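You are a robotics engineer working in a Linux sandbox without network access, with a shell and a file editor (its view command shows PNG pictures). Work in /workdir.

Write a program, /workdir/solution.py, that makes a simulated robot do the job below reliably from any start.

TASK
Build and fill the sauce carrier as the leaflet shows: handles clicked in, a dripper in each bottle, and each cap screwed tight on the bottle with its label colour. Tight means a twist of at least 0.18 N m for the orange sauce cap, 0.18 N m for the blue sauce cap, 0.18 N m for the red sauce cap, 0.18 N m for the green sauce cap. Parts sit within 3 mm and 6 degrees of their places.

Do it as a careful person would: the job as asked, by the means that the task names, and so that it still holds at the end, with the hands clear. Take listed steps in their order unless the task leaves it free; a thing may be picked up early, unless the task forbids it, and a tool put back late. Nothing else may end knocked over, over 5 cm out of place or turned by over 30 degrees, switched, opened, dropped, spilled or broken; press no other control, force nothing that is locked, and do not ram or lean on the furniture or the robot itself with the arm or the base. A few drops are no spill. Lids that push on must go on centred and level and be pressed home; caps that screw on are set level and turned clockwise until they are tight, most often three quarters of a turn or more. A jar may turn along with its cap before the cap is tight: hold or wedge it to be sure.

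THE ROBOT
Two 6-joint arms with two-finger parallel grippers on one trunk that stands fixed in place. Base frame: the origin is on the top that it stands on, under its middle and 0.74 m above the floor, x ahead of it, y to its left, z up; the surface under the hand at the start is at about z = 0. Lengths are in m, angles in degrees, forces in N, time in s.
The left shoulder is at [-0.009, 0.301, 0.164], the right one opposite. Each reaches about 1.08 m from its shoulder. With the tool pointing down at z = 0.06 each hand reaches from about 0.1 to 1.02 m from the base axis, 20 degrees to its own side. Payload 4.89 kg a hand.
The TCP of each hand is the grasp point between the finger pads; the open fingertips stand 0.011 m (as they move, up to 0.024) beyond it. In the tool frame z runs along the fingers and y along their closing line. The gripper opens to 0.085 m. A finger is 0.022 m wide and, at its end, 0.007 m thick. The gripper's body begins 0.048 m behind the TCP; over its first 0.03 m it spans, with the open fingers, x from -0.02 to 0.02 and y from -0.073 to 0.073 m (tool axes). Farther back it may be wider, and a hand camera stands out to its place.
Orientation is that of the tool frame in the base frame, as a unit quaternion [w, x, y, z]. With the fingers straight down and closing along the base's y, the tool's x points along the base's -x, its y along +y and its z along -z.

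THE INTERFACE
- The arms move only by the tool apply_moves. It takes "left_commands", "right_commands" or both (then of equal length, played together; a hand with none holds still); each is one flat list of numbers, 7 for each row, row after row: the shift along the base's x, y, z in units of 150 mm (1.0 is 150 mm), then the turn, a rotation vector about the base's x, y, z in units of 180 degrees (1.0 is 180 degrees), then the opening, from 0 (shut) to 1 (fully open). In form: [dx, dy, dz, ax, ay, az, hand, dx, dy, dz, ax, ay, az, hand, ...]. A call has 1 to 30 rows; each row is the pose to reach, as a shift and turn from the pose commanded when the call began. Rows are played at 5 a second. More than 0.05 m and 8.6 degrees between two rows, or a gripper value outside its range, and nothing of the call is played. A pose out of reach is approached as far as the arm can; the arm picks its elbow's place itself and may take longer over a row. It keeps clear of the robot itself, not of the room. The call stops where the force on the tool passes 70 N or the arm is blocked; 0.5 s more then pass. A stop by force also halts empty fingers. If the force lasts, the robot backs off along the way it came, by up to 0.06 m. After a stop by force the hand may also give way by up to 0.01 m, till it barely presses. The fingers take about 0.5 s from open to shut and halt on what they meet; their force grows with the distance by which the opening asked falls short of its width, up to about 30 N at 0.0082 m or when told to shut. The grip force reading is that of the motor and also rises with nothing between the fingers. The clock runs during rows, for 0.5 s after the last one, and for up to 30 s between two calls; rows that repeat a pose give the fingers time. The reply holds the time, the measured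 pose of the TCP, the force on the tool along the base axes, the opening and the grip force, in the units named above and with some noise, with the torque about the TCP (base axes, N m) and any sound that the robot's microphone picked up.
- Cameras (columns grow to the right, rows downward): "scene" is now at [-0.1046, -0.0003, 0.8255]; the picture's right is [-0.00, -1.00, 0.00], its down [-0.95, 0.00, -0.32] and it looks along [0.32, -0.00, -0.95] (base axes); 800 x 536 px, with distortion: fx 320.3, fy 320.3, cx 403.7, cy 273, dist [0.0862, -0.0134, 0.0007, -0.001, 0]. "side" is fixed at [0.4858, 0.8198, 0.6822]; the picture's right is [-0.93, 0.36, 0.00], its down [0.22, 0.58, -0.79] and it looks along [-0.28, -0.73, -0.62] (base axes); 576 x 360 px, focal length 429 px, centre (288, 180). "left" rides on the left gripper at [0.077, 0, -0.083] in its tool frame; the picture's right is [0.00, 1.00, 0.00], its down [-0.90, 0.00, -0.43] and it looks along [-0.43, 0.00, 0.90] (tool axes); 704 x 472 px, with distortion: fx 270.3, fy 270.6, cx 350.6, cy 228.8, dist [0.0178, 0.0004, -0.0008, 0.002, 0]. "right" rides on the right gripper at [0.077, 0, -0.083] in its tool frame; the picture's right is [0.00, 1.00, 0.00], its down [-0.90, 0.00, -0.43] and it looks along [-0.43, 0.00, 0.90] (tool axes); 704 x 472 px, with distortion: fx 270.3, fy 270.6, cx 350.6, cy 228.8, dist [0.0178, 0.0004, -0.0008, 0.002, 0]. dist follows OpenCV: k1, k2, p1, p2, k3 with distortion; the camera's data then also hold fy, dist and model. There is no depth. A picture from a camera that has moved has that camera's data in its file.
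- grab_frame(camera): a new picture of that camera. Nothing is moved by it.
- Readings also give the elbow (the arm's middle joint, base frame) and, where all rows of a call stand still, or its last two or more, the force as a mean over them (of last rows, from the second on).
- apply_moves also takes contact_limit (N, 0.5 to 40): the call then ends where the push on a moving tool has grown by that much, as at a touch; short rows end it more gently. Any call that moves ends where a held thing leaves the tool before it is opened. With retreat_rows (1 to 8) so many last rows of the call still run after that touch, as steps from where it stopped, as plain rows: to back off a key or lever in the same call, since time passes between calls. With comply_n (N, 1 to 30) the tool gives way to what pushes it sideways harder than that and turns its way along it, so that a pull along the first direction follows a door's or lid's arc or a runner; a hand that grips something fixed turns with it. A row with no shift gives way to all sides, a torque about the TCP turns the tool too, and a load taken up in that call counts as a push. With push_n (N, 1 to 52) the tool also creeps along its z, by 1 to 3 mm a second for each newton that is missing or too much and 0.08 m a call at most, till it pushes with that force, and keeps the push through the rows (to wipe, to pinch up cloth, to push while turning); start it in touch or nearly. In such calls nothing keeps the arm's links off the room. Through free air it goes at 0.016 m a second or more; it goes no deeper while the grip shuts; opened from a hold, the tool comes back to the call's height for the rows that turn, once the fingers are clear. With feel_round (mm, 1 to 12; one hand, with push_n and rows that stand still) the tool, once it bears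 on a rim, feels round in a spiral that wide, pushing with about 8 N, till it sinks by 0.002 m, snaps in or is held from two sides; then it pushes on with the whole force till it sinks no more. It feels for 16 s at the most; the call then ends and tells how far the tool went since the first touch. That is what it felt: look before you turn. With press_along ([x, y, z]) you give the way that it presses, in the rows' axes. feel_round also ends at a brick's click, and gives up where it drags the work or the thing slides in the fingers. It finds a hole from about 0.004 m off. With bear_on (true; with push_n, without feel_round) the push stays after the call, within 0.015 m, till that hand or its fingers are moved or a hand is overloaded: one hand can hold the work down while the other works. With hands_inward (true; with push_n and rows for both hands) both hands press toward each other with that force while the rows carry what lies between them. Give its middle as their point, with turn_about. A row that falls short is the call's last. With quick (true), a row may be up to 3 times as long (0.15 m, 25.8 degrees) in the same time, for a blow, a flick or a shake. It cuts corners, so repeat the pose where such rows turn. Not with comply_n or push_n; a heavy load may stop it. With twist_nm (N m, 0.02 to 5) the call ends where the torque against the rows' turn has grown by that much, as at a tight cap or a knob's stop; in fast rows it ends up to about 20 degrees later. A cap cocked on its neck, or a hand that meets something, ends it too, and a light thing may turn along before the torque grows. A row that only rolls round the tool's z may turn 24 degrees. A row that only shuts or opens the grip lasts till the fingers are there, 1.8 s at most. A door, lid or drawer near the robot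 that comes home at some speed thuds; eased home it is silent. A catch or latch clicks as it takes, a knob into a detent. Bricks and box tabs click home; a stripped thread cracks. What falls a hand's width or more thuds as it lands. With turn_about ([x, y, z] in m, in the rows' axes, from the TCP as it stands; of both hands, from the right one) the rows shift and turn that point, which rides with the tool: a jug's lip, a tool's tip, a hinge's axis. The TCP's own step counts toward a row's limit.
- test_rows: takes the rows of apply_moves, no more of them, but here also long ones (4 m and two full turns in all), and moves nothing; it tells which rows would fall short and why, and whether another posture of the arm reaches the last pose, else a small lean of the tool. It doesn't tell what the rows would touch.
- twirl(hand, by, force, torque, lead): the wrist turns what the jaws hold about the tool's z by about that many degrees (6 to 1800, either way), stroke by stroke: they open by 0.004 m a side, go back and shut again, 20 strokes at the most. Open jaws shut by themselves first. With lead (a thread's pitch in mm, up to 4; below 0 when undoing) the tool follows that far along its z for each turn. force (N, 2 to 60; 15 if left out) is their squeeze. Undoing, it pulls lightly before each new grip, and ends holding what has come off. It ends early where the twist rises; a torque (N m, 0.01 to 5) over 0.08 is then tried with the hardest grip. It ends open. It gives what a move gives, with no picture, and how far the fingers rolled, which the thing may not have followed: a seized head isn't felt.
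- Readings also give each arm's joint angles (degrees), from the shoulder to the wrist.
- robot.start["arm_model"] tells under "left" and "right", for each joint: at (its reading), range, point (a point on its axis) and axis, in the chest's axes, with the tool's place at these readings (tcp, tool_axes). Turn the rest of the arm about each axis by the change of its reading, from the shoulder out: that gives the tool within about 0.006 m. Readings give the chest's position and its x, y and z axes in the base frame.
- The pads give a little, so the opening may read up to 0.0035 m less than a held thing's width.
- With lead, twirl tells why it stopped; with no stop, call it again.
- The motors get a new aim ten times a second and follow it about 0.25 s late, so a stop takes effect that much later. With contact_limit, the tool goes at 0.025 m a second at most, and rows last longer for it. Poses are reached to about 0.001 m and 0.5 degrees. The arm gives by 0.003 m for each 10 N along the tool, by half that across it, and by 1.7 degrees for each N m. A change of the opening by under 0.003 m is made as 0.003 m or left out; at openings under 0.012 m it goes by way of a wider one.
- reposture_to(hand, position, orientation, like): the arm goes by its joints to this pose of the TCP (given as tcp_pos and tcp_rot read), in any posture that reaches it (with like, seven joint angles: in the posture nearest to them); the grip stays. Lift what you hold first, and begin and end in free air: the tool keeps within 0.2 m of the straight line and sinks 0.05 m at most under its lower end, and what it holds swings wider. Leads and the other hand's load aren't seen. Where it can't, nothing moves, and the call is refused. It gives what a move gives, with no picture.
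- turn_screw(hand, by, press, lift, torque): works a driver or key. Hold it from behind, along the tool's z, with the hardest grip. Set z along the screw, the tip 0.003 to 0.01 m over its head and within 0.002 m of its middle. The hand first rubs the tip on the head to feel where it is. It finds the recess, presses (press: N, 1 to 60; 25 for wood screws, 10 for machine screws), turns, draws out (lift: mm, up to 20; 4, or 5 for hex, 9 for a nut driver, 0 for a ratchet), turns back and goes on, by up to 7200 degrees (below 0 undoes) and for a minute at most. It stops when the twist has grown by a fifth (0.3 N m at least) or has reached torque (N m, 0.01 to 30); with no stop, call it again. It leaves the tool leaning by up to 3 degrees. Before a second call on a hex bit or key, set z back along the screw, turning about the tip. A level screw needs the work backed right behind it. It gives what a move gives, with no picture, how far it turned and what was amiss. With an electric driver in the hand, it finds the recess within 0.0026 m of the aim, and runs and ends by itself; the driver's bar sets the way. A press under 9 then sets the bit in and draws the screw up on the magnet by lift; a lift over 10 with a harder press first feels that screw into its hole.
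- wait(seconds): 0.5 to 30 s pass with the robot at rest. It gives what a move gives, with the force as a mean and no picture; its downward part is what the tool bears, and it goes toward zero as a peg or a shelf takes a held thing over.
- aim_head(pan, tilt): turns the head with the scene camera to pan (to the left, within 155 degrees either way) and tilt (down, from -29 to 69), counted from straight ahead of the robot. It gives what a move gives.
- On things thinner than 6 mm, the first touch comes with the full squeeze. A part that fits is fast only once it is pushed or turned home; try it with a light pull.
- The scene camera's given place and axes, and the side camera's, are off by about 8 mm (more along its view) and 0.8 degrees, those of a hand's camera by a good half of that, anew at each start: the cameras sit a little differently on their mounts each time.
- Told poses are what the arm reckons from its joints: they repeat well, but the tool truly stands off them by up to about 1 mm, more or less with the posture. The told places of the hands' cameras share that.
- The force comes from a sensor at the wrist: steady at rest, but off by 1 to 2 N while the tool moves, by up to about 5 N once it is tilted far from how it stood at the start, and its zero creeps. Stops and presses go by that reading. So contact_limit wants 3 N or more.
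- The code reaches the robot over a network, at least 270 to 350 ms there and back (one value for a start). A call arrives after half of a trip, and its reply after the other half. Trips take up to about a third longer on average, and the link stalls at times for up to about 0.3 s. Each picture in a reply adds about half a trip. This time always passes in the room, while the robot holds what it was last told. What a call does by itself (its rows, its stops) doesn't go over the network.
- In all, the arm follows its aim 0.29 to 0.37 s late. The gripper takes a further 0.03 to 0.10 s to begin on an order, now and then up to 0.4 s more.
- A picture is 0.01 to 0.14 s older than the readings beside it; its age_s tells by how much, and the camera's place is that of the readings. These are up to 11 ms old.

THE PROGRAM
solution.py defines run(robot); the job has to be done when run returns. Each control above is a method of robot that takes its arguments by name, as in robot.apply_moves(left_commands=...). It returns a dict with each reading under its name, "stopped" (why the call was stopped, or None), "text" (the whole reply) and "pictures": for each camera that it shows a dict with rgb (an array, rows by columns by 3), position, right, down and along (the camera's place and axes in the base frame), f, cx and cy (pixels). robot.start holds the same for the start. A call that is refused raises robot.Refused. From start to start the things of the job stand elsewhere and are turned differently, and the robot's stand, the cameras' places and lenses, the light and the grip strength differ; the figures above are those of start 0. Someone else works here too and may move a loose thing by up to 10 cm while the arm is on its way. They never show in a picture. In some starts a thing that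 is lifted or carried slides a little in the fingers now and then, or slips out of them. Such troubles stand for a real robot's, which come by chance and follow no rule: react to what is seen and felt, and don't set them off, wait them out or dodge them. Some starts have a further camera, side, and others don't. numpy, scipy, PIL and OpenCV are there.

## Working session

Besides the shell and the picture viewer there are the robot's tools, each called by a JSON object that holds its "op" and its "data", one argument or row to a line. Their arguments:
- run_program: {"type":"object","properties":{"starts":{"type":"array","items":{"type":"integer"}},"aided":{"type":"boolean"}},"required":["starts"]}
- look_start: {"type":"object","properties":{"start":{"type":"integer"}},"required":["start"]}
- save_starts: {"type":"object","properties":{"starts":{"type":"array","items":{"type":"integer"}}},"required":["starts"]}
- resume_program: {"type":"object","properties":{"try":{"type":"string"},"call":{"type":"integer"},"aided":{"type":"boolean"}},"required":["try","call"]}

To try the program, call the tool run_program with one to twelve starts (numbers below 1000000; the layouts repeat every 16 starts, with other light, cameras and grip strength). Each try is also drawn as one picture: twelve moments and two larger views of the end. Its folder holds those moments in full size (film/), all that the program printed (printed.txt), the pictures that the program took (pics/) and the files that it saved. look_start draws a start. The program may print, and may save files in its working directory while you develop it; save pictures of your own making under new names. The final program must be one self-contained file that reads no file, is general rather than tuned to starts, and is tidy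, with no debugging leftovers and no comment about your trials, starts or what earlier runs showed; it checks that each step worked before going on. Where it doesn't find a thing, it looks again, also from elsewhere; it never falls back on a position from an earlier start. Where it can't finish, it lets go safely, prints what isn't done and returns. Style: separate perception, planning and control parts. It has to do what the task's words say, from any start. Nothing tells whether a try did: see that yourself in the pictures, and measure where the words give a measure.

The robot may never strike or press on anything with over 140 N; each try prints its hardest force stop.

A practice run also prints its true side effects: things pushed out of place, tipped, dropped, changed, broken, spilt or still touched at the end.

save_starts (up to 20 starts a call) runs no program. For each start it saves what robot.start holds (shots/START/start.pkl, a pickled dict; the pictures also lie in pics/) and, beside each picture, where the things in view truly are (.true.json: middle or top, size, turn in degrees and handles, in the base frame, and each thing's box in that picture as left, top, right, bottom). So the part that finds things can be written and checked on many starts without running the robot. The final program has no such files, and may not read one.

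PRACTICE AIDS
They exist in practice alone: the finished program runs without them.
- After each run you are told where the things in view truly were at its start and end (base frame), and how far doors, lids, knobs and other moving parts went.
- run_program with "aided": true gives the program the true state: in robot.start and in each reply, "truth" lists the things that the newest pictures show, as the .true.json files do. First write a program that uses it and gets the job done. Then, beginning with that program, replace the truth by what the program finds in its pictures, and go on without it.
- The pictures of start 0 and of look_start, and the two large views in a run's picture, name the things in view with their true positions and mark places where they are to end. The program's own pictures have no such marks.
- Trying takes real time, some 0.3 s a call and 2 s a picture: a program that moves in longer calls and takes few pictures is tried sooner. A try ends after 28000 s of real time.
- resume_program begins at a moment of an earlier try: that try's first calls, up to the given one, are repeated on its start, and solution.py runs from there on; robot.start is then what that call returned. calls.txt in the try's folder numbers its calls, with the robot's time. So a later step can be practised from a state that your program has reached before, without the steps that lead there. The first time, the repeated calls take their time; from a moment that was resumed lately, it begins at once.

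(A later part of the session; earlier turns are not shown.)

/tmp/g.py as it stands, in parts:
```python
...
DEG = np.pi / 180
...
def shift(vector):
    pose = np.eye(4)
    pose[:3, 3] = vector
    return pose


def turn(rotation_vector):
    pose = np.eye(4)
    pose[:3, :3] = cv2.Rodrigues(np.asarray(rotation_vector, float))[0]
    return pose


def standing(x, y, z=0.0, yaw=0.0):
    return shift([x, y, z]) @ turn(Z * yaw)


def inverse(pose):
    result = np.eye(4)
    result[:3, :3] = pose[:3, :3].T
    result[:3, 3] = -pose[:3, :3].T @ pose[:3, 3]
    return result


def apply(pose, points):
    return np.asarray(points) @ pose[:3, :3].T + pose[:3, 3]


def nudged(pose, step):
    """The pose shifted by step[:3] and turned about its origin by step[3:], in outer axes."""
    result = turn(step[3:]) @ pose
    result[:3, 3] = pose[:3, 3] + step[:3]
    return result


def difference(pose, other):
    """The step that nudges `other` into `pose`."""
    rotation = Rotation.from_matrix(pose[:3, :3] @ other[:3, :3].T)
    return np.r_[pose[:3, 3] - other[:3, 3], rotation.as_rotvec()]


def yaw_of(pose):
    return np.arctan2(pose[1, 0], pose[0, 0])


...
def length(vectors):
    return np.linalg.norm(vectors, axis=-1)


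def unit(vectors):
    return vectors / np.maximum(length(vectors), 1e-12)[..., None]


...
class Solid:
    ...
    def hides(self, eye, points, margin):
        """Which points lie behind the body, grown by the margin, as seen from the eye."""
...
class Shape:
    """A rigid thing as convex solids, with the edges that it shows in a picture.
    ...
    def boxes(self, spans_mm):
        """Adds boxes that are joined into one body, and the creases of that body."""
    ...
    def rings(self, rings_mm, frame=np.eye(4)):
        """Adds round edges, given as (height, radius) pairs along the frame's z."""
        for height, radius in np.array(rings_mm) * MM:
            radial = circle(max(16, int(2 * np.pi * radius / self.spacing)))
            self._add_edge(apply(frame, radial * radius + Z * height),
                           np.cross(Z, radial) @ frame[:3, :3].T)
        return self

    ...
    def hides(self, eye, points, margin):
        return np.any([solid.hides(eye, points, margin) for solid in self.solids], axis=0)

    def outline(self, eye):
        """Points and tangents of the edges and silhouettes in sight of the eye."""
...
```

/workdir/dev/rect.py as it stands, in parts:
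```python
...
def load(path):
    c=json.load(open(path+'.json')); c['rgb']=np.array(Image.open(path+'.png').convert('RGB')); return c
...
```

{"op": "run_program", "data": {
  "starts": [3,19,35,51],
  "aided": true
}}

```text
start 3: the program ran to its end; ended at 146 s after 95 calls; force stops 0; side effects: none; picture: runs/006_start3/film.png
truly, at the start (base frame, m): sauce carrier base middle [0.332, 0.142, 0.036], turned -84.0 degrees; notched side slat middle [0.455, 0.45, 0.032], turned -90.0 degrees; notched side slat middle [0.397, 0.45, 0.032], turned -90.0 degrees; divider middle [0.335, 0.538, 0.032], turned -90.0 degrees; divider middle [0.335, 0.45, 0.032], turned -90.0 degrees; divider middle [0.335, 0.362, 0.032], turned -90.0 degrees; comeback sauce bottle middle [0.3, -0.21, 0.075], turned -90.0 degrees; white dripper middle [0.44, -0.06, 0.015], turned -90.0 degrees; ranch sauce bottle middle [0.44, -0.21, 0.075], turned -90.0 degrees; white dripper middle [0.37, -0.06, 0.015], turned -90.0 degrees; hot pepper sauce bottle middle [0.091, -0.132, 0.071], turned 27.0 degrees; white dripper middle [0.3, -0.06, 0.015], turned -90.0 degrees; green tomato sauce bottle middle [0.37, -0.21, 0.075], turned -90.0 degrees; white dripper middle [0.23, -0.06, 0.015], turned -90.0 degrees; wire carrier handle middle [0.255, 0.51, 0.041], turned 0.0 degrees; wire carrier handle middle [0.255, 0.39, 0.041], turned 0.0 degrees
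truly, at the end (base frame, m): sauce carrier base middle [0.332, 0.142, 0.036], turned -84.0 degrees; notched side slat middle [0.455, 0.45, 0.032], turned -90.0 degrees; notched side slat middle [0.397, 0.45, 0.032], turned -90.0 degrees; divider middle [0.335, 0.538, 0.032], turned -90.0 degrees; divider middle [0.335, 0.45, 0.032], turned -90.0 degrees; divider middle [0.335, 0.362, 0.032], turned -90.0 degrees; comeback sauce bottle middle [0.3, -0.21, 0.075], turned -90.0 degrees; white dripper middle [0.44, -0.06, 0.015], turned -90.0 degrees; ranch sauce bottle middle [0.44, -0.21, 0.075], turned -90.0 degrees; white dripper middle [0.37, -0.06, 0.015], turned -90.0 degrees; hot pepper sauce bottle middle [0.091, -0.132, 0.071], turned 27.0 degrees; white dripper middle [0.3, -0.06, 0.015], turned -90.0 degrees; green tomato sauce bottle middle [0.37, -0.21, 0.075], turned -90.0 degrees; white dripper middle [0.23, -0.06, 0.015], turned -90.0 degrees; wire carrier handle middle [0.255, 0.51, 0.041], turned 0.0 degrees; wire carrier handle middle [0.255, 0.39, 0.041], turned 0.0 degrees
grip_force: 0.1
left_joint angles: [-54.9, -24.7, 0.0, 115.8, 91.0, 89.9, -55.0]
left_elbow: [-0.0359, 0.2708, 0.5499]
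right_tcp_pos: [0.3203, 0.2728, 0.1103]
right_tcp_rot: [0.0, -0.114, 0.993, -0.002]
right_force: [-0.8, -0.1, -0.1]
right_ft_torque: [-0.02, -0.09, -0.01]
right_width: 0.0851
right_grip_force: 0.0
right_joint angles: [59.0, 38.4, 0.0, 73.2, 111.5, 90.1, 45.9]
right_elbow: [0.1901, -0.1901, 0.4972]
right hand out of reach, approached as far as the arm can: row 11 (row 11: the arm would meet the other arm; short by 0.002 m and 9.0 degrees)
right joints allow a turn about the tool's z of: [0.0, -220.0]
chest position: [0.0001, -0.0001, 0.1639]
chest axes: [[1.0, 0.0, 0.0], [0.0, 1.0, 0.0], [0.0, 0.0, 1.0]]
head pan, tilt: [18.1, 65.4]
PIC real 0.9 (472, 704, 3)
GO right [0.332 0.1   0.2  ] real 2.4 None []
PIC real 1.1 (472, 704, 3)
GO right [0.31  0.142 0.14 ] real 1.4 None []
time_s: 104.3
left_tcp_pos: [0.3503, 0.6001, 0.3003]
left_tcp_rot: [0.0, 0.0, 1.0, -0.001]
left_force: [0.1, -0.1, -0.2]
left_ft_torque: [0.01, 0.02, 0.0]
left_width: 0.0851
left_grip_force: 0.0
left_joint angles: [-54.9, -24.7, 0.0, 115.8, 91.0, 89.9, -55.0]
left_elbow: [-0.0359, 0.2708, 0.5499]
right_tcp_pos: [0.3157, 0.1307, 0.1547]
right_tcp_rot: [-0.002, 0.878, 0.478, -0.001]
right_force: [0.0, -0.1, -0.1]
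right_ft_torque: [0.02, 0.02, 0.01]
right_width: 0.0851
right_grip_force: 0.0
right_joint angles: [52.3, 19.0, 0.0, 96.6, 115.6, 89.8, 175.2]
right_elbow: [0.1389, -0.3062, 0.5659]
right hand out of reach, approached as far as the arm can: row 5 (row 5: joint 6 at its end (1 is at the shoulder); short by 0.007 m and 4.0 degrees)
right joints allow a turn about the tool's z of: [0.0, -350.0]
chest position: [0.0001, -0.0001, 0.1639]
chest axes: [[1.0, 0.0, 0.0], [0.0, 1.0, 0.0], [0.0, 0.0, 1.0]]
head pan, tilt: [18.1, 65.4]
PIC real 1.0 (472, 704, 3)
GO right [0.345 0.    0.11 ] real 1.9 None []
PIC real 0.9 (472, 704, 3)
GO right [0.37 0.04 0.11] real 3.0 None []
PIC real 1.2 (472, 704, 3)
GO right [0.345 0.04  0.11 ] real 2.4 None []
PIC real 0.9 (472, 704, 3)
GO right [0.332 0.18  0.2  ] real 1.7 None []
PIC real 1.0 (472, 704, 3)
GO right [0.31  0.142 0.14 ] real 2.1 None []
PIC real 1.2 (472, 704, 3)
GO right [0.36  0.142 0.14 ] real 4.0 None []
PIC real 0.9 (472, 704, 3)
GO right [0.31  0.142 0.12 ] real 2.1 None []
PIC real 0.9 (472, 704, 3)
GO right [0.35  0.142 0.3  ] real 1.7 None []
GO right [ 0.4 -0.3  0.3] real 2.8 None []
PIC real 1.6 (472, 704, 3)

start 19: the program ran to its end; ended at 144 s after 95 calls; force stops 0; side effects: none; picture: runs/006_start19/film.png
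truly, at the start (base frame, m): sauce carrier base middle [0.332, 0.142, 0.036], turned -84.0 degrees; notched side slat middle [0.455, 0.45, 0.032], turned -90.0 degrees; notched side slat middle [0.397, 0.45, 0.032], turned -90.0 degrees; divider middle [0.335, 0.538, 0.032], turned -90.0 degrees; divider middle [0.335, 0.45, 0.032], turned -90.0 degrees; divider middle [0.335, 0.362, 0.032], turned -90.0 degrees; comeback sauce bottle middle [0.3, -0.21, 0.075], turned -90.0 degrees; white dripper middle [0.44, -0.06, 0.015], turned -90.0 degrees; ranch sauce bottle middle [0.44, -0.21, 0.075], turned -90.0 degrees; white dripper middle [0.37, -0.06, 0.015], turned -90.0 degrees; hot pepper sauce bottle middle [0.091, -0.132, 0.071], turned 27.0 degrees; white dripper middle [0.3, -0.06, 0.015], turned -90.0 degrees; green tomato sauce bottle middle [0.37, -0.21, 0.075], turned -90.0 degrees; white dripper middle [0.23, -0.06, 0.015], turned -90.0 degrees; wire carrier handle middle [0.255, 0.51, 0.041], turned 0.0 degrees; wire carrier handle middle [0.255, 0.39, 0.041], turned 0.0 degrees
truly, at the end (base frame, m): sauce carrier base middle [0.332, 0.142, 0.036], turned -84.0 degrees; notched side slat middle [0.455, 0.45, 0.032], turned -90.0 degrees; notched side slat middle [0.397, 0.45, 0.032], turned -90.0 degrees; divider middle [0.335, 0.538, 0.032], turned -90.0 degrees; divider middle [0.335, 0.45, 0.032], turned -90.0 degrees; divider middle [0.335, 0.362, 0.032], turned -90.0 degrees; comeback sauce bottle middle [0.3, -0.21, 0.075], turned -90.0 degrees; white dripper middle [0.44, -0.06, 0.015], turned -90.0 degrees; ranch sauce bottle middle [0.44, -0.21, 0.075], turned -90.0 degrees; white dripper middle [0.37, -0.06, 0.015], turned -90.0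 degrees; hot pepper sauce bottle middle [0.091, -0.132, 0.071], turned 27.0 degrees; white dripper middle [0.3, -0.06, 0.015], turned -90.0 degrees; green tomato sauce bottle middle [0.37, -0.21, 0.075], turned -90.0 degrees; white dripper middle [0.23, -0.06, 0.015], turned -90.0 degrees; wire carrier handle middle [0.255, 0.51, 0.041], turned 0.0 degrees; wire carrier handle middle [0.255, 0.39, 0.041], turned 0.0 degrees
_width: 0.0852
left_grip_force: 0.1
left_joint angles: [-54.9, -24.8, 0.0, 116.0, 91.2, 90.1, -55.0]
left_elbow: [-0.0371, 0.2699, 0.5499]
right_tcp_pos: [0.3204, 0.2726, 0.11]
right_tcp_rot: [0.0, -0.116, 0.993, -0.002]
right_force: [0.2, 0.4, -0.8]
right_ft_torque: [-0.08, 0.06, 0.03]
right_width: 0.0852
right_grip_force: 0.1
right_joint angles: [59.0, 38.4, 0.0, 73.2, 111.5, 90.1, 45.6]
right_elbow: [0.1899, -0.19, 0.4969]
right hand out of reach, approached as far as the arm can: row 11 (row 11: the arm would meet the other arm; short by 0.002 m and 9.0 degrees)
right joints allow a turn about the tool's z of: [0.0, -220.0]
chest position: [0.0, 0.0001, 0.1641]
chest axes: [[1.0, 0.0, 0.0], [0.0, 1.0, 0.0], [0.0, 0.0, 1.0]]
head pan, tilt: [12.9, 64.6]
PIC real 1.1 (472, 704, 3)
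GO right [0.332 0.1   0.2  ] real 2.3 None []
PIC real 1.2 (472, 704, 3)
GO right [0.31  0.142 0.14 ] real 1.6 None []
time_s: 103.4
left_tcp_pos: [0.3496, 0.5999, 0.2998]
left_tcp_rot: [-0.001, 0.001, 1.0, 0.001]
left_force: [0.1, -0.1, 1.1]
left_ft_torque: [0.01, 0.0, 0.0]
left_width: 0.0852
left_grip_force: 0.2
left_joint angles: [-54.9, -24.8, 0.0, 116.0, 91.2, 90.1, -55.0]
left_elbow: [-0.0371, 0.2699, 0.5499]
right_tcp_pos: [0.3166, 0.1307, 0.155]
right_tcp_rot: [0.002, 0.879, 0.476, 0.0]
right_force: [-1.4, 0.4, -0.2]
right_ft_torque: [-0.06, -0.2, 0.01]
right_width: 0.0852
right_grip_force: 0.1
right_joint angles: [52.3, 19.1, 0.0, 96.4, 115.4, 90.2, 175.5]
right_elbow: [0.139, -0.306, 0.5662]
right hand out of reach, approached as far as the arm can: row 5 (row 5: joint 6 at its end (1 is at the shoulder); short by 0.008 m and 5.0 degrees)
right joints allow a turn about the tool's z of: [0.0, -350.0]
chest position: [0.0, 0.0001, 0.1641]
chest axes: [[1.0, 0.0, 0.0], [0.0, 1.0, 0.0], [0.0, 0.0, 1.0]]
head pan, tilt: [12.9, 64.6]
PIC real 0.8 (472, 704, 3)
GO right [0.345 0.    0.11 ] real 2.0 None []
PIC real 0.9 (472, 704, 3)
GO right [0.37 0.04 0.11] real 3.1 None []
PIC real 1.3 (472, 704, 3)
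GO right [0.345 0.04  0.11 ] real 2.8 None []
PIC real 0.9 (472, 704, 3)
GO right [0.332 0.18  0.2  ] real 1.7 None []
PIC real 0.8 (472, 704, 3)
GO right [0.31  0.142 0.14 ] real 1.9 None []
PIC real 1.0 (472, 704, 3)
GO right [0.36  0.142 0.14 ] real 4.3 None []
PIC real 0.8 (472, 704, 3)
GO right [0.31  0.142 0.12 ] real 1.6 None []
PIC real 1.2 (472, 704, 3)
GO right [0.35  0.142 0.3  ] real 1.6 None []
GO right [ 0.4 -0.3  0.3] real 2.9 None []
PIC real 0.9 (472, 704, 3)

start 35: the program ran to its end; ended at 146 s after 95 calls; force stops 0; side effects: none; picture: runs/006_start35/film.png
truly, at the start (base frame, m): sauce carrier base middle [0.332, 0.142, 0.036], turned -84.0 degrees; notched side slat middle [0.455, 0.45, 0.032], turned -90.0 degrees; notched side slat middle [0.397, 0.45, 0.032], turned -90.0 degrees; divider middle [0.335, 0.538, 0.032], turned -90.0 degrees; divider middle [0.335, 0.45, 0.032], turned -90.0 degrees; divider middle [0.335, 0.362, 0.032], turned -90.0 degrees; comeback sauce bottle middle [0.3, -0.21, 0.075], turned -90.0 degrees; white dripper middle [0.44, -0.06, 0.015], turned -90.0 degrees; ranch sauce bottle middle [0.44, -0.21, 0.075], turned -90.0 degrees; white dripper middle [0.37, -0.06, 0.015], turned -90.0 degrees; hot pepper sauce bottle middle [0.091, -0.132, 0.071], turned 27.0 degrees; white dripper middle [0.3, -0.06, 0.015], turned -90.0 degrees; green tomato sauce bottle middle [0.37, -0.21, 0.075], turned -90.0 degrees; white dripper middle [0.23, -0.06, 0.015], turned -90.0 degrees; wire carrier handle middle [0.255, 0.51, 0.041], turned 0.0 degrees; wire carrier handle middle [0.255, 0.39, 0.041], turned 0.0 degrees
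truly, at the end (base frame, m): sauce carrier base middle [0.332, 0.142, 0.036], turned -84.0 degrees; notched side slat middle [0.455, 0.45, 0.032], turned -90.0 degrees; notched side slat middle [0.397, 0.45, 0.032], turned -90.0 degrees; divider middle [0.335, 0.538, 0.032], turned -90.0 degrees; divider middle [0.335, 0.45, 0.032], turned -90.0 degrees; divider middle [0.335, 0.362, 0.032], turned -90.0 degrees; comeback sauce bottle middle [0.3, -0.21, 0.075], turned -90.0 degrees; white dripper middle [0.44, -0.06, 0.015], turned -90.0 degrees; ranch sauce bottle middle [0.44, -0.21, 0.075], turned -90.0 degrees; white dripper middle [0.37, -0.06, 0.015], turned -90.0 degrees; hot pepper sauce bottle middle [0.091, -0.132, 0.071], turned 27.0 degrees; white dripper middle [0.3, -0.06, 0.015], turned -90.0 degrees; green tomato sauce bottle middle [0.37, -0.21, 0.075], turned -90.0 degrees; white dripper middle [0.23, -0.06, 0.015], turned -90.0 degrees; wire carrier handle middle [0.255, 0.51, 0.041], turned 0.0 degrees; wire carrier handle middle [0.255, 0.39, 0.041], turned 0.0 degrees
: 0.0852
left_grip_force: 0.0
left_joint angles: [-54.8, -24.7, 0.0, 115.8, 91.1, 90.2, -55.0]
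left_elbow: [-0.037, 0.271, 0.5499]
right_tcp_pos: [0.3204, 0.2888, 0.1098]
right_tcp_rot: [0.0, -0.676, 0.737, -0.001]
right_force: [-0.4, -0.2, -0.1]
right_ft_torque: [0.02, -0.03, -0.01]
right_width: 0.0852
right_grip_force: 0.1
right_joint angles: [59.7, 40.4, 0.0, 69.8, 110.2, 90.2, -25.4]
right_elbow: [0.1929, -0.1791, 0.4879]
right hand out of reach, approached as far as the arm can: row 1 (row 1: the arm would meet the other arm; short by 0.001 m and 3.0 degrees)
right joints allow a turn about the tool's z of: [0.0, -140.0]
chest position: [0.0001, -0.0, 0.164]
chest axes: [[1.0, 0.0, 0.0], [0.0, 1.0, 0.0], [0.0, 0.0, 1.0]]
head pan, tilt: [9.7, 64.3]
PIC real 0.9 (472, 704, 3)
GO right [0.332 0.1   0.2  ] real 4.0 None []
PIC real 1.1 (472, 704, 3)
GO right [0.31  0.142 0.14 ] real 1.6 None []
time_s: 104.2
left_tcp_pos: [0.3498, 0.6003, 0.3003]
left_tcp_rot: [-0.001, 0.002, 1.0, 0.001]
left_force: [0.2, -0.5, 0.6]
left_ft_torque: [0.08, 0.03, 0.0]
left_width: 0.0852
left_grip_force: 0.1
left_joint angles: [-54.8, -24.7, 0.0, 115.8, 91.1, 90.2, -55.0]
left_elbow: [-0.037, 0.271, 0.5499]
right_tcp_pos: [0.3161, 0.1308, 0.1549]
right_tcp_rot: [-0.001, 0.879, 0.476, 0.0]
right_force: [-0.5, -0.4, 0.1]
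right_ft_torque: [0.04, -0.06, -0.01]
right_width: 0.0852
right_grip_force: 0.0
right_joint angles: [52.3, 19.0, 0.0, 96.5, 115.5, 89.9, 175.4]
right_elbow: [0.1391, -0.3061, 0.5659]
right hand out of reach, approached as far as the arm can: row 5 (row 5: joint 6 at its end (1 is at the shoulder); short by 0.007 m and 4.0 degrees)
right joints allow a turn about the tool's z of: [0.0, -350.0]
chest position: [0.0001, -0.0, 0.164]
chest axes: [[1.0, 0.0, 0.0], [0.0, 1.0, 0.0], [0.0, 0.0, 1.0]]
head pan, tilt: [9.7, 64.3]
PIC real 1.3 (472, 704, 3)
GO right [0.345 0.    0.11 ] real 2.2 None []
PIC real 0.9 (472, 704, 3)
GO right [0.37 0.04 0.11] real 2.6 None []
PIC real 1.3 (472, 704, 3)
GO right [0.345 0.04  0.11 ] real 2.9 None []
PIC real 0.9 (472, 704, 3)
GO right [0.332 0.18  0.2  ] real 2.6 None []
PIC real 1.0 (472, 704, 3)
GO right [0.31  0.142 0.14 ] real 1.8 None []
PIC real 0.8 (472, 704, 3)
GO right [0.36  0.142 0.14 ] real 3.4 None []
PIC real 0.8 (472, 704, 3)
GO right [0.31  0.142 0.12 ] real 2.2 None []
PIC real 0.9 (472, 704, 3)
GO right [0.35  0.142 0.3  ] real 1.7 None []
GO right [ 0.4 -0.3  0.3] real 2.7 None []
PIC real 1.1 (472, 704, 3)

start 51: the program ran to its end; ended at 147 s after 95 calls; force stops 0; side effects: none; picture: runs/006_start51/film.png
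truly, at the start (base frame, m): sauce carrier base middle [0.332, 0.142, 0.036], turned -84.0 degrees; notched side slat middle [0.455, 0.45, 0.032], turned -90.0 degrees; notched side slat middle [0.397, 0.45, 0.032], turned -90.0 degrees; divider middle [0.335, 0.538, 0.032], turned -90.0 degrees; divider middle [0.335, 0.45, 0.032], turned -90.0 degrees; divider middle [0.335, 0.362, 0.032], turned -90.0 degrees; comeback sauce bottle middle [0.3, -0.21, 0.075], turned -90.0 degrees; white dripper middle [0.44, -0.06, 0.015], turned -90.0 degrees; ranch sauce bottle middle [0.44, -0.21, 0.075], turned -90.0 degrees; white dripper middle [0.37, -0.06, 0.015], turned -90.0 degrees; hot pepper sauce bottle middle [0.091, -0.132, 0.071], turned 27.0 degrees; white dripper middle [0.3, -0.06, 0.015], turned -90.0 degrees; green tomato sauce bottle middle [0.37, -0.21, 0.075], turned -90.0 degrees; white dripper middle [0.23, -0.06, 0.015], turned -90.0 degrees; wire carrier handle middle [0.255, 0.51, 0.041], turned 0.0 degrees; wire carrier handle middle [0.255, 0.39, 0.041], turned 0.0 degrees
truly, at the end (base frame, m): sauce carrier base middle [0.332, 0.142, 0.036], turned -84.0 degrees; notched side slat middle [0.455, 0.45, 0.032], turned -90.0 degrees; notched side slat middle [0.397, 0.45, 0.032], turned -90.0 degrees; divider middle [0.335, 0.538, 0.032], turned -90.0 degrees; divider middle [0.335, 0.45, 0.032], turned -90.0 degrees; divider middle [0.335, 0.362, 0.032], turned -90.0 degrees; comeback sauce bottle middle [0.3, -0.21, 0.075], turned -90.0 degrees; white dripper middle [0.44, -0.06, 0.015], turned -90.0 degrees; ranch sauce bottle middle [0.44, -0.21, 0.075], turned -90.0 degrees; white dripper middle [0.37, -0.06, 0.015], turned -90.0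 degrees; hot pepper sauce bottle middle [0.091, -0.132, 0.071], turned 27.0 degrees; white dripper middle [0.3, -0.06, 0.015], turned -90.0 degrees; green tomato sauce bottle middle [0.37, -0.21, 0.075], turned -90.0 degrees; white dripper middle [0.23, -0.06, 0.015], turned -90.0 degrees; wire carrier handle middle [0.255, 0.51, 0.041], turned 0.0 degrees; wire carrier handle middle [0.255, 0.39, 0.041], turned 0.0 degrees
.0851
left_grip_force: 0.0
left_joint angles: [-55.1, -24.8, 0.0, 115.8, 91.0, 89.8, -55.1]
left_elbow: [-0.036, 0.2702, 0.55]
right_tcp_pos: [0.3202, 0.2889, 0.1103]
right_tcp_rot: [0.001, -0.68, 0.733, -0.002]
right_force: [0.1, 0.1, -0.1]
right_ft_torque: [-0.01, 0.02, -0.02]
right_width: 0.0851
right_grip_force: 0.1
right_joint angles: [59.7, 40.4, 0.0, 69.8, 110.1, 90.2, -26.0]
right_elbow: [0.1929, -0.1788, 0.488]
right hand out of reach, approached as far as the arm can: row 1 (row 1: the arm would meet the other arm; short by 0.001 m and 3.0 degrees)
right joints allow a turn about the tool's z of: [0.0, -140.0]
chest position: [-0.0001, -0.0002, 0.1638]
chest axes: [[1.0, 0.0, 0.0], [0.0, 1.0, 0.0], [0.0, 0.0, 1.0]]
head pan, tilt: [14.0, 66.2]
PIC real 0.8 (472, 704, 3)
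GO right [0.332 0.1   0.2  ] real 4.0 None []
PIC real 1.1 (472, 704, 3)
GO right [0.31  0.142 0.14 ] real 1.5 None []
time_s: 105.1
left_tcp_pos: [0.35, 0.6001, 0.3001]
left_tcp_rot: [0.001, 0.0, 1.0, -0.002]
left_force: [-0.2, 0.1, 0.6]
left_ft_torque: [-0.01, -0.06, 0.01]
left_width: 0.0851
left_grip_force: 0.0
left_joint angles: [-55.1, -24.8, 0.0, 115.9, 91.0, 89.8, -55.1]
left_elbow: [-0.036, 0.2702, 0.55]
right_tcp_pos: [0.3167, 0.1307, 0.1549]
right_tcp_rot: [-0.002, 0.878, 0.478, -0.002]
right_force: [0.1, -0.3, 0.2]
right_ft_torque: [0.03, 0.02, 0.0]
right_width: 0.0851
right_grip_force: 0.1
right_joint angles: [52.1, 19.0, 0.0, 96.4, 115.3, 89.7, 175.0]
right_elbow: [0.14, -0.306, 0.5659]
right hand out of reach, approached as far as the arm can: row 5 (row 5: joint 6 at its end (1 is at the shoulder); short by 0.008 m and 5.0 degrees)
right joints allow a turn about the tool's z of: [0.0, -350.0]
chest position: [-0.0001, -0.0002, 0.1638]
chest axes: [[1.0, 0.0, 0.0], [0.0, 1.0, 0.0], [0.0, 0.0, 1.0]]
head pan, tilt: [14.0, 66.2]
PIC real 0.8 (472, 704, 3)
GO right [0.345 0.    0.11 ] real 2.0 None []
PIC real 1.2 (472, 704, 3)
GO right [0.37 0.04 0.11] real 3.1 None []
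PIC real 1.1 (472, 704, 3)
GO right [0.345 0.04  0.11 ] real 3.0 None []
PIC real 1.0 (472, 704, 3)
GO right [0.332 0.18  0.2  ] real 2.0 None []
PIC real 1.0 (472, 704, 3)
GO right [0.31  0.142 0.14 ] real 1.9 None []
PIC real 1.2 (472, 704, 3)
GO right [0.36  0.142 0.14 ] real 3.4 None []
PIC real 0.8 (472, 704, 3)
GO right [0.31  0.142 0.12 ] real 2.2 None []
PIC real 0.8 (472, 704, 3)
GO right [0.35  0.142 0.3  ] real 1.7 None []
GO right [ 0.4 -0.3  0.3] real 2.8 None []
PIC real 1.3 (472, 704, 3)
```

```bash
cd /workdir; ls -la --time-style=full-iso runs/*/log.pkl solution.py
```

```text
-rw-r--r-- 1 agent agent 30181984 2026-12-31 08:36:24.706107123 +0000 runs/006_start19/log.pkl
-rw-r--r-- 1 agent agent 30182158 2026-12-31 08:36:26.038107186 +0000 runs/006_start3/log.pkl
-rw-r--r-- 1 agent agent 30181859 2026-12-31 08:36:30.686107409 +0000 runs/006_start35/log.pkl
-rw-r--r-- 1 agent agent 30183280 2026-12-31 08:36:26.326107200 +0000 runs/006_start51/log.pkl
-rw-r--r-- 1 agent agent     3295 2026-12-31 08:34:07.198100549 +0000 solution.py
```

```bash
cd /workdir; ls . src dev; df -h . | tail -1
python3 -c "
exec(open('/tmp/g.py').read())
import pickle
np.set_printoptions(precision=2,suppress=True,linewidth=200)
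def tp(r,side):
    q=r[side+'_tcp_rot']; T=shift(r[side+'_tcp_pos']); T[:3,:3]=Rotation.from_quat(q[1:]+q[:1]).as_matrix(); return T
for s in (19,):
    for side,p,R,r0,pic,r1 in pickle.load(open(f'runs/006_start{s}/log.pkl','rb')):
        C=shift(p); C[:3,:3]=R
        V=np.eye(4); V[:3,:3]=np.c_[pic['right'],pic['down'],pic['along']]; V[:3,3]=pic['position']
        T0,T1=tp(r0,side),tp(r1,side)
        M=inverse(T1)@V
        k=np.r_[[1000]*3,[1/DEG]*3]
        print(side[0],'cmd->r0',difference(T0,C)*k,'cmd->r1',difference(T1,C)*k,'mount',M[:3,3]*1000,'world',(V[:3,3]-apply(T1,[.0771,0,-.0828]))*1000)
"
```

```text
.:
dev
pics
runs
shots
solution.py
src
start0
truth16.txt

dev:
mini.py
mont.py
rect.py

src:
a_head.py
b_geometry.py
/dev/vda        252G  1.8G   80G   3% /
l cmd->r0 [-0.7  -0.3  -0.3   0.23  0.11  0.  ] cmd->r1 [-0.6  0.1 -0.2  0.   0.   0. ] mount [ 78.5  -0.3 -82.6] world [-1.4 -0.3 -0.2]
l cmd->r0 [-0.5 -0.4  0.1  0.   0.   0. ] cmd->r1 [-0.4 -0.4  0.4  0.   0.   0. ] mount [ 78.8  -0.1 -82.5] world [-1.7 -0.1 -0.3]
l cmd->r0 [-0.3   0.    0.1  -0.34  0.    0.  ] cmd->r1 [-0.2 -0.3  0.1  0.   0.   0. ] mount [ 78.9  -0.3 -82.6] world [-1.8 -0.3 -0.2]
l cmd->r0 [-0.1  -0.3   0.4   0.24 -0.08  0.  ] cmd->r1 [-0.1  -0.4   0.5   0.24 -0.08 -0.16] mount [ 77.16   1.97 -82.23] world [-1.96 -0.05 -0.57]
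l cmd->r0 [-0.4   0.1   0.    0.24 -0.08 -0.16] cmd->r1 [-0.4   0.2   0.    0.24 -0.08  0.  ] mount [ 76.75  -1.88 -82.38] world [-1.88 -0.35 -0.43]
l cmd->r0 [-0.6  -0.9  -0.5   0.16  0.16  0.  ] cmd->r1 [-0.3  -0.4  -0.4   0.    0.16  0.  ] mount [ 76.3   -2.03 -82.69] world [-2.03 -0.8  -0.1 ]
l cmd->r0 [-0.4  -0.4   0.5  -0.19  0.17 -0.08] cmd->r1 [-0.1  -0.5   0.3  -0.09  0.21  0.03] mount [ 75.57  -1.15 -82.28] world [-1.9  -0.27 -0.51]
l cmd->r0 [-0.4  -0.1   0.2   0.32  0.16  0.08] cmd->r1 [-0.1   0.   -0.1   0.16  0.16  0.  ] mount [ 76.43  -1.73 -82.58] world [-1.73 -0.67 -0.22]
l cmd->r0 [-0.4  -0.6   0.1  -0.23 -0.11  0.23] cmd->r1 [-0.4  -0.6   0.1  -0.23 -0.11  0.11] mount [ 78.74  -0.37 -82.56] world [-1.63 -0.38 -0.25]
l cmd->r0 [ 0.2  -0.6  -0.4   0.    0.   -0.16] cmd->r1 [ 0.3  -0.7  -0.4   0.    0.   -0.16] mount [ 77.11   2.08 -82.6 ] world [-2.08 -0.   -0.2 ]
l cmd->r0 [-0.2  -0.1  -0.7  -0.24 -0.08 -0.16] cmd->r1 [-0.1  -0.4  -0.8   0.    0.   -0.16] mount [ 77.01   2.28 -83.  ] world [-2.28  0.1   0.2 ]
l cmd->r0 [-0.1  -0.5   0.    0.19  0.18  0.01] cmd->r1 [ 0.   -0.3   0.1   0.19  0.18 -0.13] mount [ 75.72   1.47 -82.34] world [-2.   -0.24 -0.46]
l cmd->r0 [-0.4  -0.6   0.1   0.09 -0.19 -0.13] cmd->r1 [-0.3  -0.5   0.    0.13 -0.19  0.09] mount [ 78.58  -0.19 -81.81] world [-1.72 -0.19 -0.43]
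l cmd->r0 [-0.4   0.    0.3   0.11  0.04  0.02] cmd->r1 [-0.4  -0.2   0.1   0.22  0.18  0.05] mount [ 78.6   -0.34 -83.51] world [-1.66 -0.34  0.02]
l cmd->r0 [-0.4   0.   -0.3  -0.11  0.   -0.11] cmd->r1 [-0.4  -0.1  -0.2   0.11  0.11 -0.11] mount [ 78.77  -0.09 -82.64] world [-1.67 -0.09 -0.15]
r cmd->r0 [ 0.7 -0.3  0.1  0.   0.   0. ] cmd->r1 [ 0.6 -0.3  0.1  0.   0.   0. ] mount [ 77.2  -0.2 -83.1] world [-0.1 -0.2  0.3]
r cmd->r0 [ 0.3 -0.6  0.2  0.   0.   0. ] cmd->r1 [ 0.6 -0.5  0.6  0.   0.   0. ] mount [ 77.6   0.2 -82.6] world [-0.5  0.2 -0.2]
r cmd->r0 [ 0.   -0.9   0.4  -0.23  0.    0.  ] cmd->r1 [ 0.2 -0.8  0.4  0.   0.   0. ] mount [ 77.4   0.2 -82.6] world [-0.3  0.2 -0.2]
r cmd->r0 [ 0.5  -0.9   0.5  -0.16 -0.16 -0.16] cmd->r1 [ 0.7  -0.9   0.5  -0.08 -0.24 -0.32] mount [ 76.82   0.41 -82.89] world [-0.41  0.28  0.09]
r cmd->r0 [0. 0. 0. 0. 0. 0.] cmd->r1 [0. 0. 0. 0. 0. 0.] mount [ 77.05  -0.07 -82.96] world [ 0.06 -0.06  0.16]
r cmd->r0 [-0.5   0.2   0.3  -0.   -0.49 -0.32] cmd->r1 [-0.6   0.5   0.2  -0.08 -0.57 -0.16] mount [ 76.68  -0.29 -83.11] world [-0.3  -0.42  0.31]
r cmd->r0 [0. 0. 0. 0. 0. 0.] cmd->r1 [-0.1   0.   -0.4   0.16 -0.05  0.1 ] mount [ 76.82  -0.41 -82.64] world [-0.5  -0.01 -0.16]
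r cmd->r0 [ 0.   -0.5  -0.4   0.08  0.24 -0.08] cmd->r1 [ 0.   -0.2  -0.3   0.08  0.24 -0.16] mount [ 76.72  -0.37 -82.89] world [-0.37 -0.38  0.09]
r cmd->r0 [ 0.2  -0.3  -0.5  -0.46  0.11  0.  ] cmd->r1 [ 0.1  -0.4  -0.5  -0.46  0.   -0.11] mount [ 77.1   -0.22 -83.  ] world [-0.   -0.22  0.2 ]
r cmd->r0 [ 0.2  -0.5  -0.4   0.08 -0.41  0.  ] cmd->r1 [ 0.2  -0.4  -0.5   0.08 -0.41 -0.16] mount [ 76.88   0.3  -83.01] world [-0.3   0.22  0.21]
r cmd->r0 [-0.3   0.3   0.4  -0.08 -0.41 -0.16] cmd->r1 [ 0.   -0.2   0.2   0.08 -0.41 -0.16] mount [ 76.69   0.7  -82.82] world [-0.7   0.42  0.01]
r cmd->r0 [ 0.2  -0.2   0.1   0.32 -0.12  0.01] cmd->r1 [ 0.2  -0.2   0.1   0.32 -0.12 -0.24] mount [ 76.43  -0.05 -82.96] world [-0.48  0.47  0.16]
r cmd->r0 [ 0.4  -0.1   0.1   0.04  0.04  0.23] cmd->r1 [ 0.4  -0.1   0.1  -0.07  0.04  0.25] mount [ 77.32  -0.14 -82.72] world [-0.23 -0.14 -0.  ]
r cmd->r0 [-0.1   0.2  -0.1  -0.22  0.18 -0.05] cmd->r1 [-0.1   0.3  -0.3  -0.22  0.18 -0.05] mount [ 77.51  -0.26 -83.01] world [-0.46 -0.26  0.02]
r cmd->r0 [-0.3  -0.3  -0.4   0.    0.11  0.11] cmd->r1 [ 0.    0.1  -0.1  -0.23  0.11  0.11] mount [ 77.57  -0.18 -82.84] world [-0.47 -0.18  0.05]
```

```bash
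cd /workdir
cat > src/c_kit.py <<'EOF'
# ======================================================================================
# The kit and the hand
# ======================================================================================

def mirrored(spans_list, axis):
    """The boxes and their mirror images along one axis."""
    flipped = [[(-high, -low) if index == axis else (low, high)
                for index, (low, high) in enumerate(spans)] for spans in spans_list]
    return list(spans_list) + flipped


def base_shape():
    end = [[(119, 137), (-45, 45), (10, 72)], [(112, 119), (-26.5, 26.5), (10, 72)]]
    end += mirrored([[(112, 119), (34.5, 45), (10, 72)]], 1)
    shape = Shape(2.5).boxes([[(-137, 137), (-48, 48), (0, 10)]] + mirrored(end, 0))
    for x, y in itertools.product((-128, 128), (-28.5, 28.5)):
        shape.rings([(72, 3.8)], shift([x * MM, y * MM, 0]))
    return shape


BASE = base_shape()


def fingertip(width):
    """How far the fingertips stand beyond the TCP at this opening."""
    return -0.0328 + np.sqrt(0.0572 ** 2 - (width / 2 - 0.0057) ** 2)


def hand_shape(width):
    """The fingers, their links and the palm in the tool frame."""
    gap, tip = width / 2 / MM, fingertip(width) / MM
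    finger = [[(-11, 11), (gap, gap + 7), (tip - 37.5, tip)],
              [(-7.5, 7.5), (gap + 7, gap + 13), (tip - 37.5, tip - 6)],
              [(-14, 14), (gap, gap + 32), (tip - 55, tip - 37.5)],
              [(-19, 19), (gap * 0.6, 72), (-90, tip - 55)]]
    return Shape(50).boxes(mirrored(finger, 1) + [[(-20, 20), (-45, 45), (-90, -46)]])


EOF
cat > src/d_vision.py <<'EOF'
# ======================================================================================
# Perception: pictures, and fitting a shape's edges to them
# ======================================================================================

NOMINAL_MOUNT = shift([0.077, 0, -0.083]) @ turn(Y * -25.5 * DEG)


def told_camera_pose(picture):
    pose = shift(picture["position"])
    axes = np.c_[picture["right"], picture["down"], picture["along"]]
    pose[:3, :3] = Rotation.from_matrix(axes).as_matrix()
    return pose


def sample(image, pixels, method=cv2.INTER_LINEAR):
    """Reads an image at any array of (column, row) positions."""
    flat = pixels.reshape(-1, 2).astype(np.float32)
    padded = np.resize(flat, (len(flat) // 1024 + 1, 1024, 2))
    values = cv2.remap(image, padded, None, method, borderMode=cv2.BORDER_REPLICATE)
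    values = values.reshape(padded.shape[0] * 1024, -1)[:len(flat)]
    return values.reshape(pixels.shape[:-1] + image.shape[2:])


class View:
    """One picture with its camera, and the (shape, pose) pairs known to be in the way."""

    def __init__(self, picture, pose, screens=()):
        self.pose, self.screens = pose, list(screens)
        self.focal = np.array([picture["f"], picture.get("fy", picture["f"])])
        self.centre = np.array([picture["cx"], picture["cy"]])
        self.distortion = np.asarray(picture.get("dist", np.zeros(5)), float)
        self.rgb = cv2.GaussianBlur(np.asarray(picture["rgb"], np.float32), (0, 0), 0.7)
        self.size = np.array(self.rgb.shape[1::-1])
        self.slopes = [cv2.Scharr(self.rgb, -1, *order, scale=1 / 32) for order in ((1, 0), (0, 1))]
        self.level = cv2.GaussianBlur(self.rgb.mean(axis=2), (0, 0), 4) + 40

    @property
    def eye(self):
        return self.pose[:3, 3]

    def pixels_of(self, local):
        """Projects points that are given in the camera's frame."""
        depth = np.maximum(local[..., 2], 0.005)
        x, y = local[..., 0] / depth, local[..., 1] / depth
        k1, k2, p1, p2, _ = self.distortion
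        r2 = np.minimum(x * x + y * y, 3.5)
        scale = 1 + k1 * r2 + k2 * r2 * r2 + np.clip(2 * p1 * y + 2 * p2 * x, -0.1, 0.1)
        return np.stack([x * scale + p2 * r2, y * scale + p1 * r2], -1) * self.focal + self.centre

    def project(self, points):
        return self.pixels_of(apply(inverse(self.pose), points))

    def shows(self, points, border=3):
        """Which points lie inside the picture and behind none of its screens."""
        pixels = self.project(points)
        seen = np.all((pixels >= border) & (pixels < self.size - border), axis=-1)
        seen &= (points - self.eye) @ self.pose[:3, 2] > 0.02
        for shape, pose in self.screens:
            back = inverse(pose)
            seen[seen] = ~shape.hides(apply(back, self.eye), apply(back, points[seen]), 1.2 * MM)
        return seen

    def edge_strength(self, pixels, normals, method=cv2.INTER_LINEAR):
        """Colour change per pixel across the given directions, less that along them."""
        dx, dy = (sample(slope, pixels, method) for slope in self.slopes)
        nx, ny = normals[..., :1], normals[..., 1:]
        return length(dx * nx + dy * ny), length(dy * nx - dx * ny)


class EdgeMatch:
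    """The edges that one view shows near the outline of one shape."""

    STEP = 0.5

    def __init__(self, view, shape, pose, reach_px):
        points, tangents = shape.outline(apply(inverse(pose), view.eye))
        seen = view.shows(apply(pose, points))
        self.view, self.points = view, points[seen]
        self.pixels = view.project(apply(pose, self.points))
        along = view.project(apply(pose, self.points + tangents[seen] * shape.spacing)) - self.pixels
        self.share = np.minimum(length(along) / 3, 1)
        self.normals = unit(along[:, ::-1] * [-1, 1])
        steps = np.arange(-reach_px, reach_px + self.STEP, self.STEP)
        probes = self.pixels[:, None] + steps[:, None] * self.normals[:, None]
        across, beside = view.edge_strength(probes, self.normals[:, None], cv2.INTER_CUBIC)
        before, here, after = across[:, :-2], across[:, 1:-1], across[:, 2:]
        peak = (here > before) & (here >= after) & (here > 2 * beside[:, 1:-1])
        bend = np.where(peak, before - 2 * here + after, -1)
        self.offsets = steps[1:-1] + peak * self.STEP * 0.5 * (before - after) / bend
        contrast = peak * here / sample(view.level, self.pixels)[:, None]
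        self.trust = contrast ** 2 / (contrast ** 2 + 0.04 ** 2)

    def moved(self, pose_in_camera):
        """How far each outline point moves across its edge if the shape has this pose."""
        pixels = self.view.pixels_of(apply(pose_in_camera, self.points))
        return np.sum((pixels - self.pixels) * self.normals, axis=1)

    def pull(self, moved, spread_px):
        """For each point: how far the likely edge lies off, and how well it is supported."""
        gaps = self.offsets - moved[:, None]
        likelihood = self.trust * np.exp(-0.5 * (gaps / spread_px) ** 2)
        sharp = likelihood ** 2
        return (sharp * gaps).sum(axis=1) / (sharp.sum(axis=1) + 1e-12), likelihood.max(axis=1)


def fit_edges(pairs, poses_in_camera, sigmas, spreads_px=(4, 2, 1.2, 0.8)):
    """Finds the parameters that lay the shapes' outlines onto the edges in their views.

    `pairs` lists (view, shape); `poses_in_camera(parameters)` gives a pose for each pair;
    `sigmas` tells how far each parameter is expected to stray from zero.
    """
    sigmas = np.asarray(sigmas, float)
    free = np.diag(sigmas)[sigmas > 0]
    state = np.zeros(len(free))
    for spread in spreads_px:
        poses = poses_in_camera(state @ free)
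        matches = [EdgeMatch(view, shape, view.pose @ pose, np.ceil(2.5 * spread) + 1)
                   for (view, shape), pose in zip(pairs, poses)]
        probes = [poses_in_camera(state @ free + 0.01 * direction) for direction in free]
        slopes = [np.stack([match.moved(probe[index]) / 0.01 for probe in probes], axis=1)
                  for index, match in enumerate(matches)]
        step = np.zeros(len(free))
        for _ in range(6):
            normal, gradient = np.eye(len(free)), -(state + step)
            for match, slope in zip(matches, slopes):
                gaps, support = match.pull(slope @ step, spread)
                weights = match.share * support / (support + 0.3)
                normal += slope.T @ (slope * weights[:, None])
                gradient += slope.T @ (gaps * weights)
            step += np.linalg.solve(normal, gradient)
        state += step
    return state @ free


EOF
cat > dev/calib0.py <<'EOF'
import glob,pickle,time,sys
for f in sorted(glob.glob('/workdir/src/[a-d]_*.py')): exec(open(f).read())
np.set_printoptions(precision=2,suppress=True,linewidth=200)
K=np.r_[[1000]*3,[1/DEG]*3]
def tp(r,side):
    q=r[side+'_tcp_rot']; T=shift(r[side+'_tcp_pos']); T[:3,:3]=Rotation.from_quat(q[1:]+q[:1]).as_matrix(); return T
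def toolpose(r,side,pic):
    T=tp(r,side); d=difference(told_camera_pose(pic)@inverse(NOMINAL_MOUNT),T); d[:3]=0
    return nudged(T,d*0.6)
def calib(items,B,spreads=((14,9,6),(4,2.5),(1.5,1,.8))):
    M=NOMINAL_MOUNT; n=len(items); hand=hand_shape(.085)
    views=[View(p,T@M,[(hand,T)]) for T,p in items]
    for sp in spreads:
        for v,(T,p) in zip(views,items): v.pose=T@M
        def poses(x): return [inverse(nudged(T,x[12+6*i:18+6*i])@nudged(M,x[:6]))@nudged(B,x[6:12]) for i,(T,p) in enumerate(items)]
        x=fit_edges([(v,BASE) for v in views],poses,[5*MM]*3+[.6*DEG]*3+[5*MM,5*MM,1*MM,.05*DEG,.05*DEG,2*DEG]+([.2*MM]*3+[.08*DEG]*3)*n,sp)
        for v,P in zip(views,poses(x)): v.pose=nudged(B,x[6:12])@inverse(P)
        M,B=nudged(M,x[:6]),nudged(B,x[6:12])
    return M,B,views,x[12:].reshape(-1,6)
if __name__=='__main__':
  out={}
  for s in (3,19,35,51):
    log=pickle.load(open(f'runs/006_start{s}/log.pkl','rb'))
    for side in ('left','right'):
        items=[(toolpose(r1,side,pic),pic) for sd,p,R,r0,pic,r1 in log if sd==side][:-1]
        t=time.time()
        M,B,views,e=calib(items,standing(.332,.142,0,-84*DEG))
        print(s,side,'mount',difference(M,NOMINAL_MOUNT)*K,'base',B[:3,3]*1000,round(yaw_of(B)/DEG,2),'rms',e.std(0)*K,'%.1fs'%(time.time()-t))
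        out[s,side]=(M,B,[v.pose for v in views],[T for T,p in items])
  pickle.dump(out,open('dev/calib0.pkl','wb'))
EOF
python3 dev/calib0.py
```

```text
3 left mount [-19.82   1.61   0.76   0.9    4.63  -0.  ] base [336.48 141.12  -8.47] -85.6 rms [0.14 0.1  0.05 0.04 0.04 0.03] 2.2s
3 right mount [-17.97   1.39   5.4    2.26   3.73   0.58] base [336.04 140.59 -12.08] -85.89 rms [0.1  0.09 0.05 0.04 0.03 0.05] 2.3s
19 left mount [-13.13  12.1    8.29   4.34   2.83   1.92] base [335.23 140.47  -9.51] -85.07 rms [0.12 0.09 0.05 0.03 0.04 0.05] 2.1s
19 right mount [-13.43   8.24   3.78   3.75   3.32   1.21] base [336.58 138.31  -8.53] -85.04 rms [0.1  0.12 0.05 0.05 0.03 0.04] 2.1s
35 left mount [-16.06   8.39   1.23   2.89   4.09   0.08] base [336.45 142.77  -4.52] -84.31 rms [0.08 0.09 0.05 0.03 0.02 0.03] 2.0s
35 right mount [-21.75  11.9   -1.43   5.75   4.89   1.11] base [334.17 138.66  -9.92] -85.59 rms [0.09 0.08 0.03 0.02 0.03 0.03] 2.0s
51 left mount [ 6.43 -0.35  7.55  1.19 -0.73 -1.33] base [332.83 144.79  -7.9 ] -83.25 rms [0.11 0.1  0.06 0.03 0.03 0.06] 2.2s
51 right mount [-11.92   5.84  -1.35   2.66   3.87   0.66] base [333.43 139.11  -0.51] -83.86 rms [0.12 0.08 0.03 0.02 0.03 0.04] 2.2s
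```

```bash
cd /workdir; sed -i 's|turn(Y \* -25.5 \* DEG)$|turn(Y * -25.5 * DEG) @ turn(Z * 90 * DEG)|' src/d_vision.py; python3 dev/calib0.py
```

```text
3 left mount [-5.22  1.22 -0.95 -0.19  0.19  0.22] base [332.14 142.68  -0.38] -83.5 rms [0.05 0.13 0.13 0.11 0.05 0.01] 3.1s
3 right mount [-2.85 -4.43  0.58  0.05 -0.19 -0.35] base [331.34 142.91   0.36] -83.46 rms [0.11 0.12 0.17 0.08 0.06 0.04] 3.1s
19 left mount [-1.97  1.78  0.13 -0.04  0.1   0.59] base [332.04 142.23   0.2 ] -83.55 rms [0.09 0.15 0.22 0.14 0.07 0.05] 2.8s
19 right mount [-2.66  2.65 -2.04  0.68  0.15 -0.3 ] base [332.19 142.7    0.17] -83.51 rms [0.08 0.13 0.14 0.08 0.06 0.02] 2.5s
35 left mount [-0.81  2.46 -0.32 -0.19  0.02 -0.19] base [332.09 142.97   0.48] -83.45 rms [0.12 0.14 0.22 0.1  0.09 0.06] 2.5s
35 right mount [-8.51  4.47 11.57 -0.12 -0.18 -0.04] base [332.06 142.46  -0.37] -83.55 rms [0.09 0.1  0.16 0.11 0.06 0.02] 2.5s
51 left mount [ 1.17 -0.22  0.82  0.17  0.28 -0.05] base [332.   142.63   0.49] -83.34 rms [0.17 0.15 0.26 0.1  0.08 0.05] 2.5s
51 right mount [-0.63  3.43  2.04  0.2  -0.03  0.26] base [332.35 142.44  -0.09] -83.51 rms [0.09 0.14 0.18 0.13 0.07 0.02] 2.4s
```

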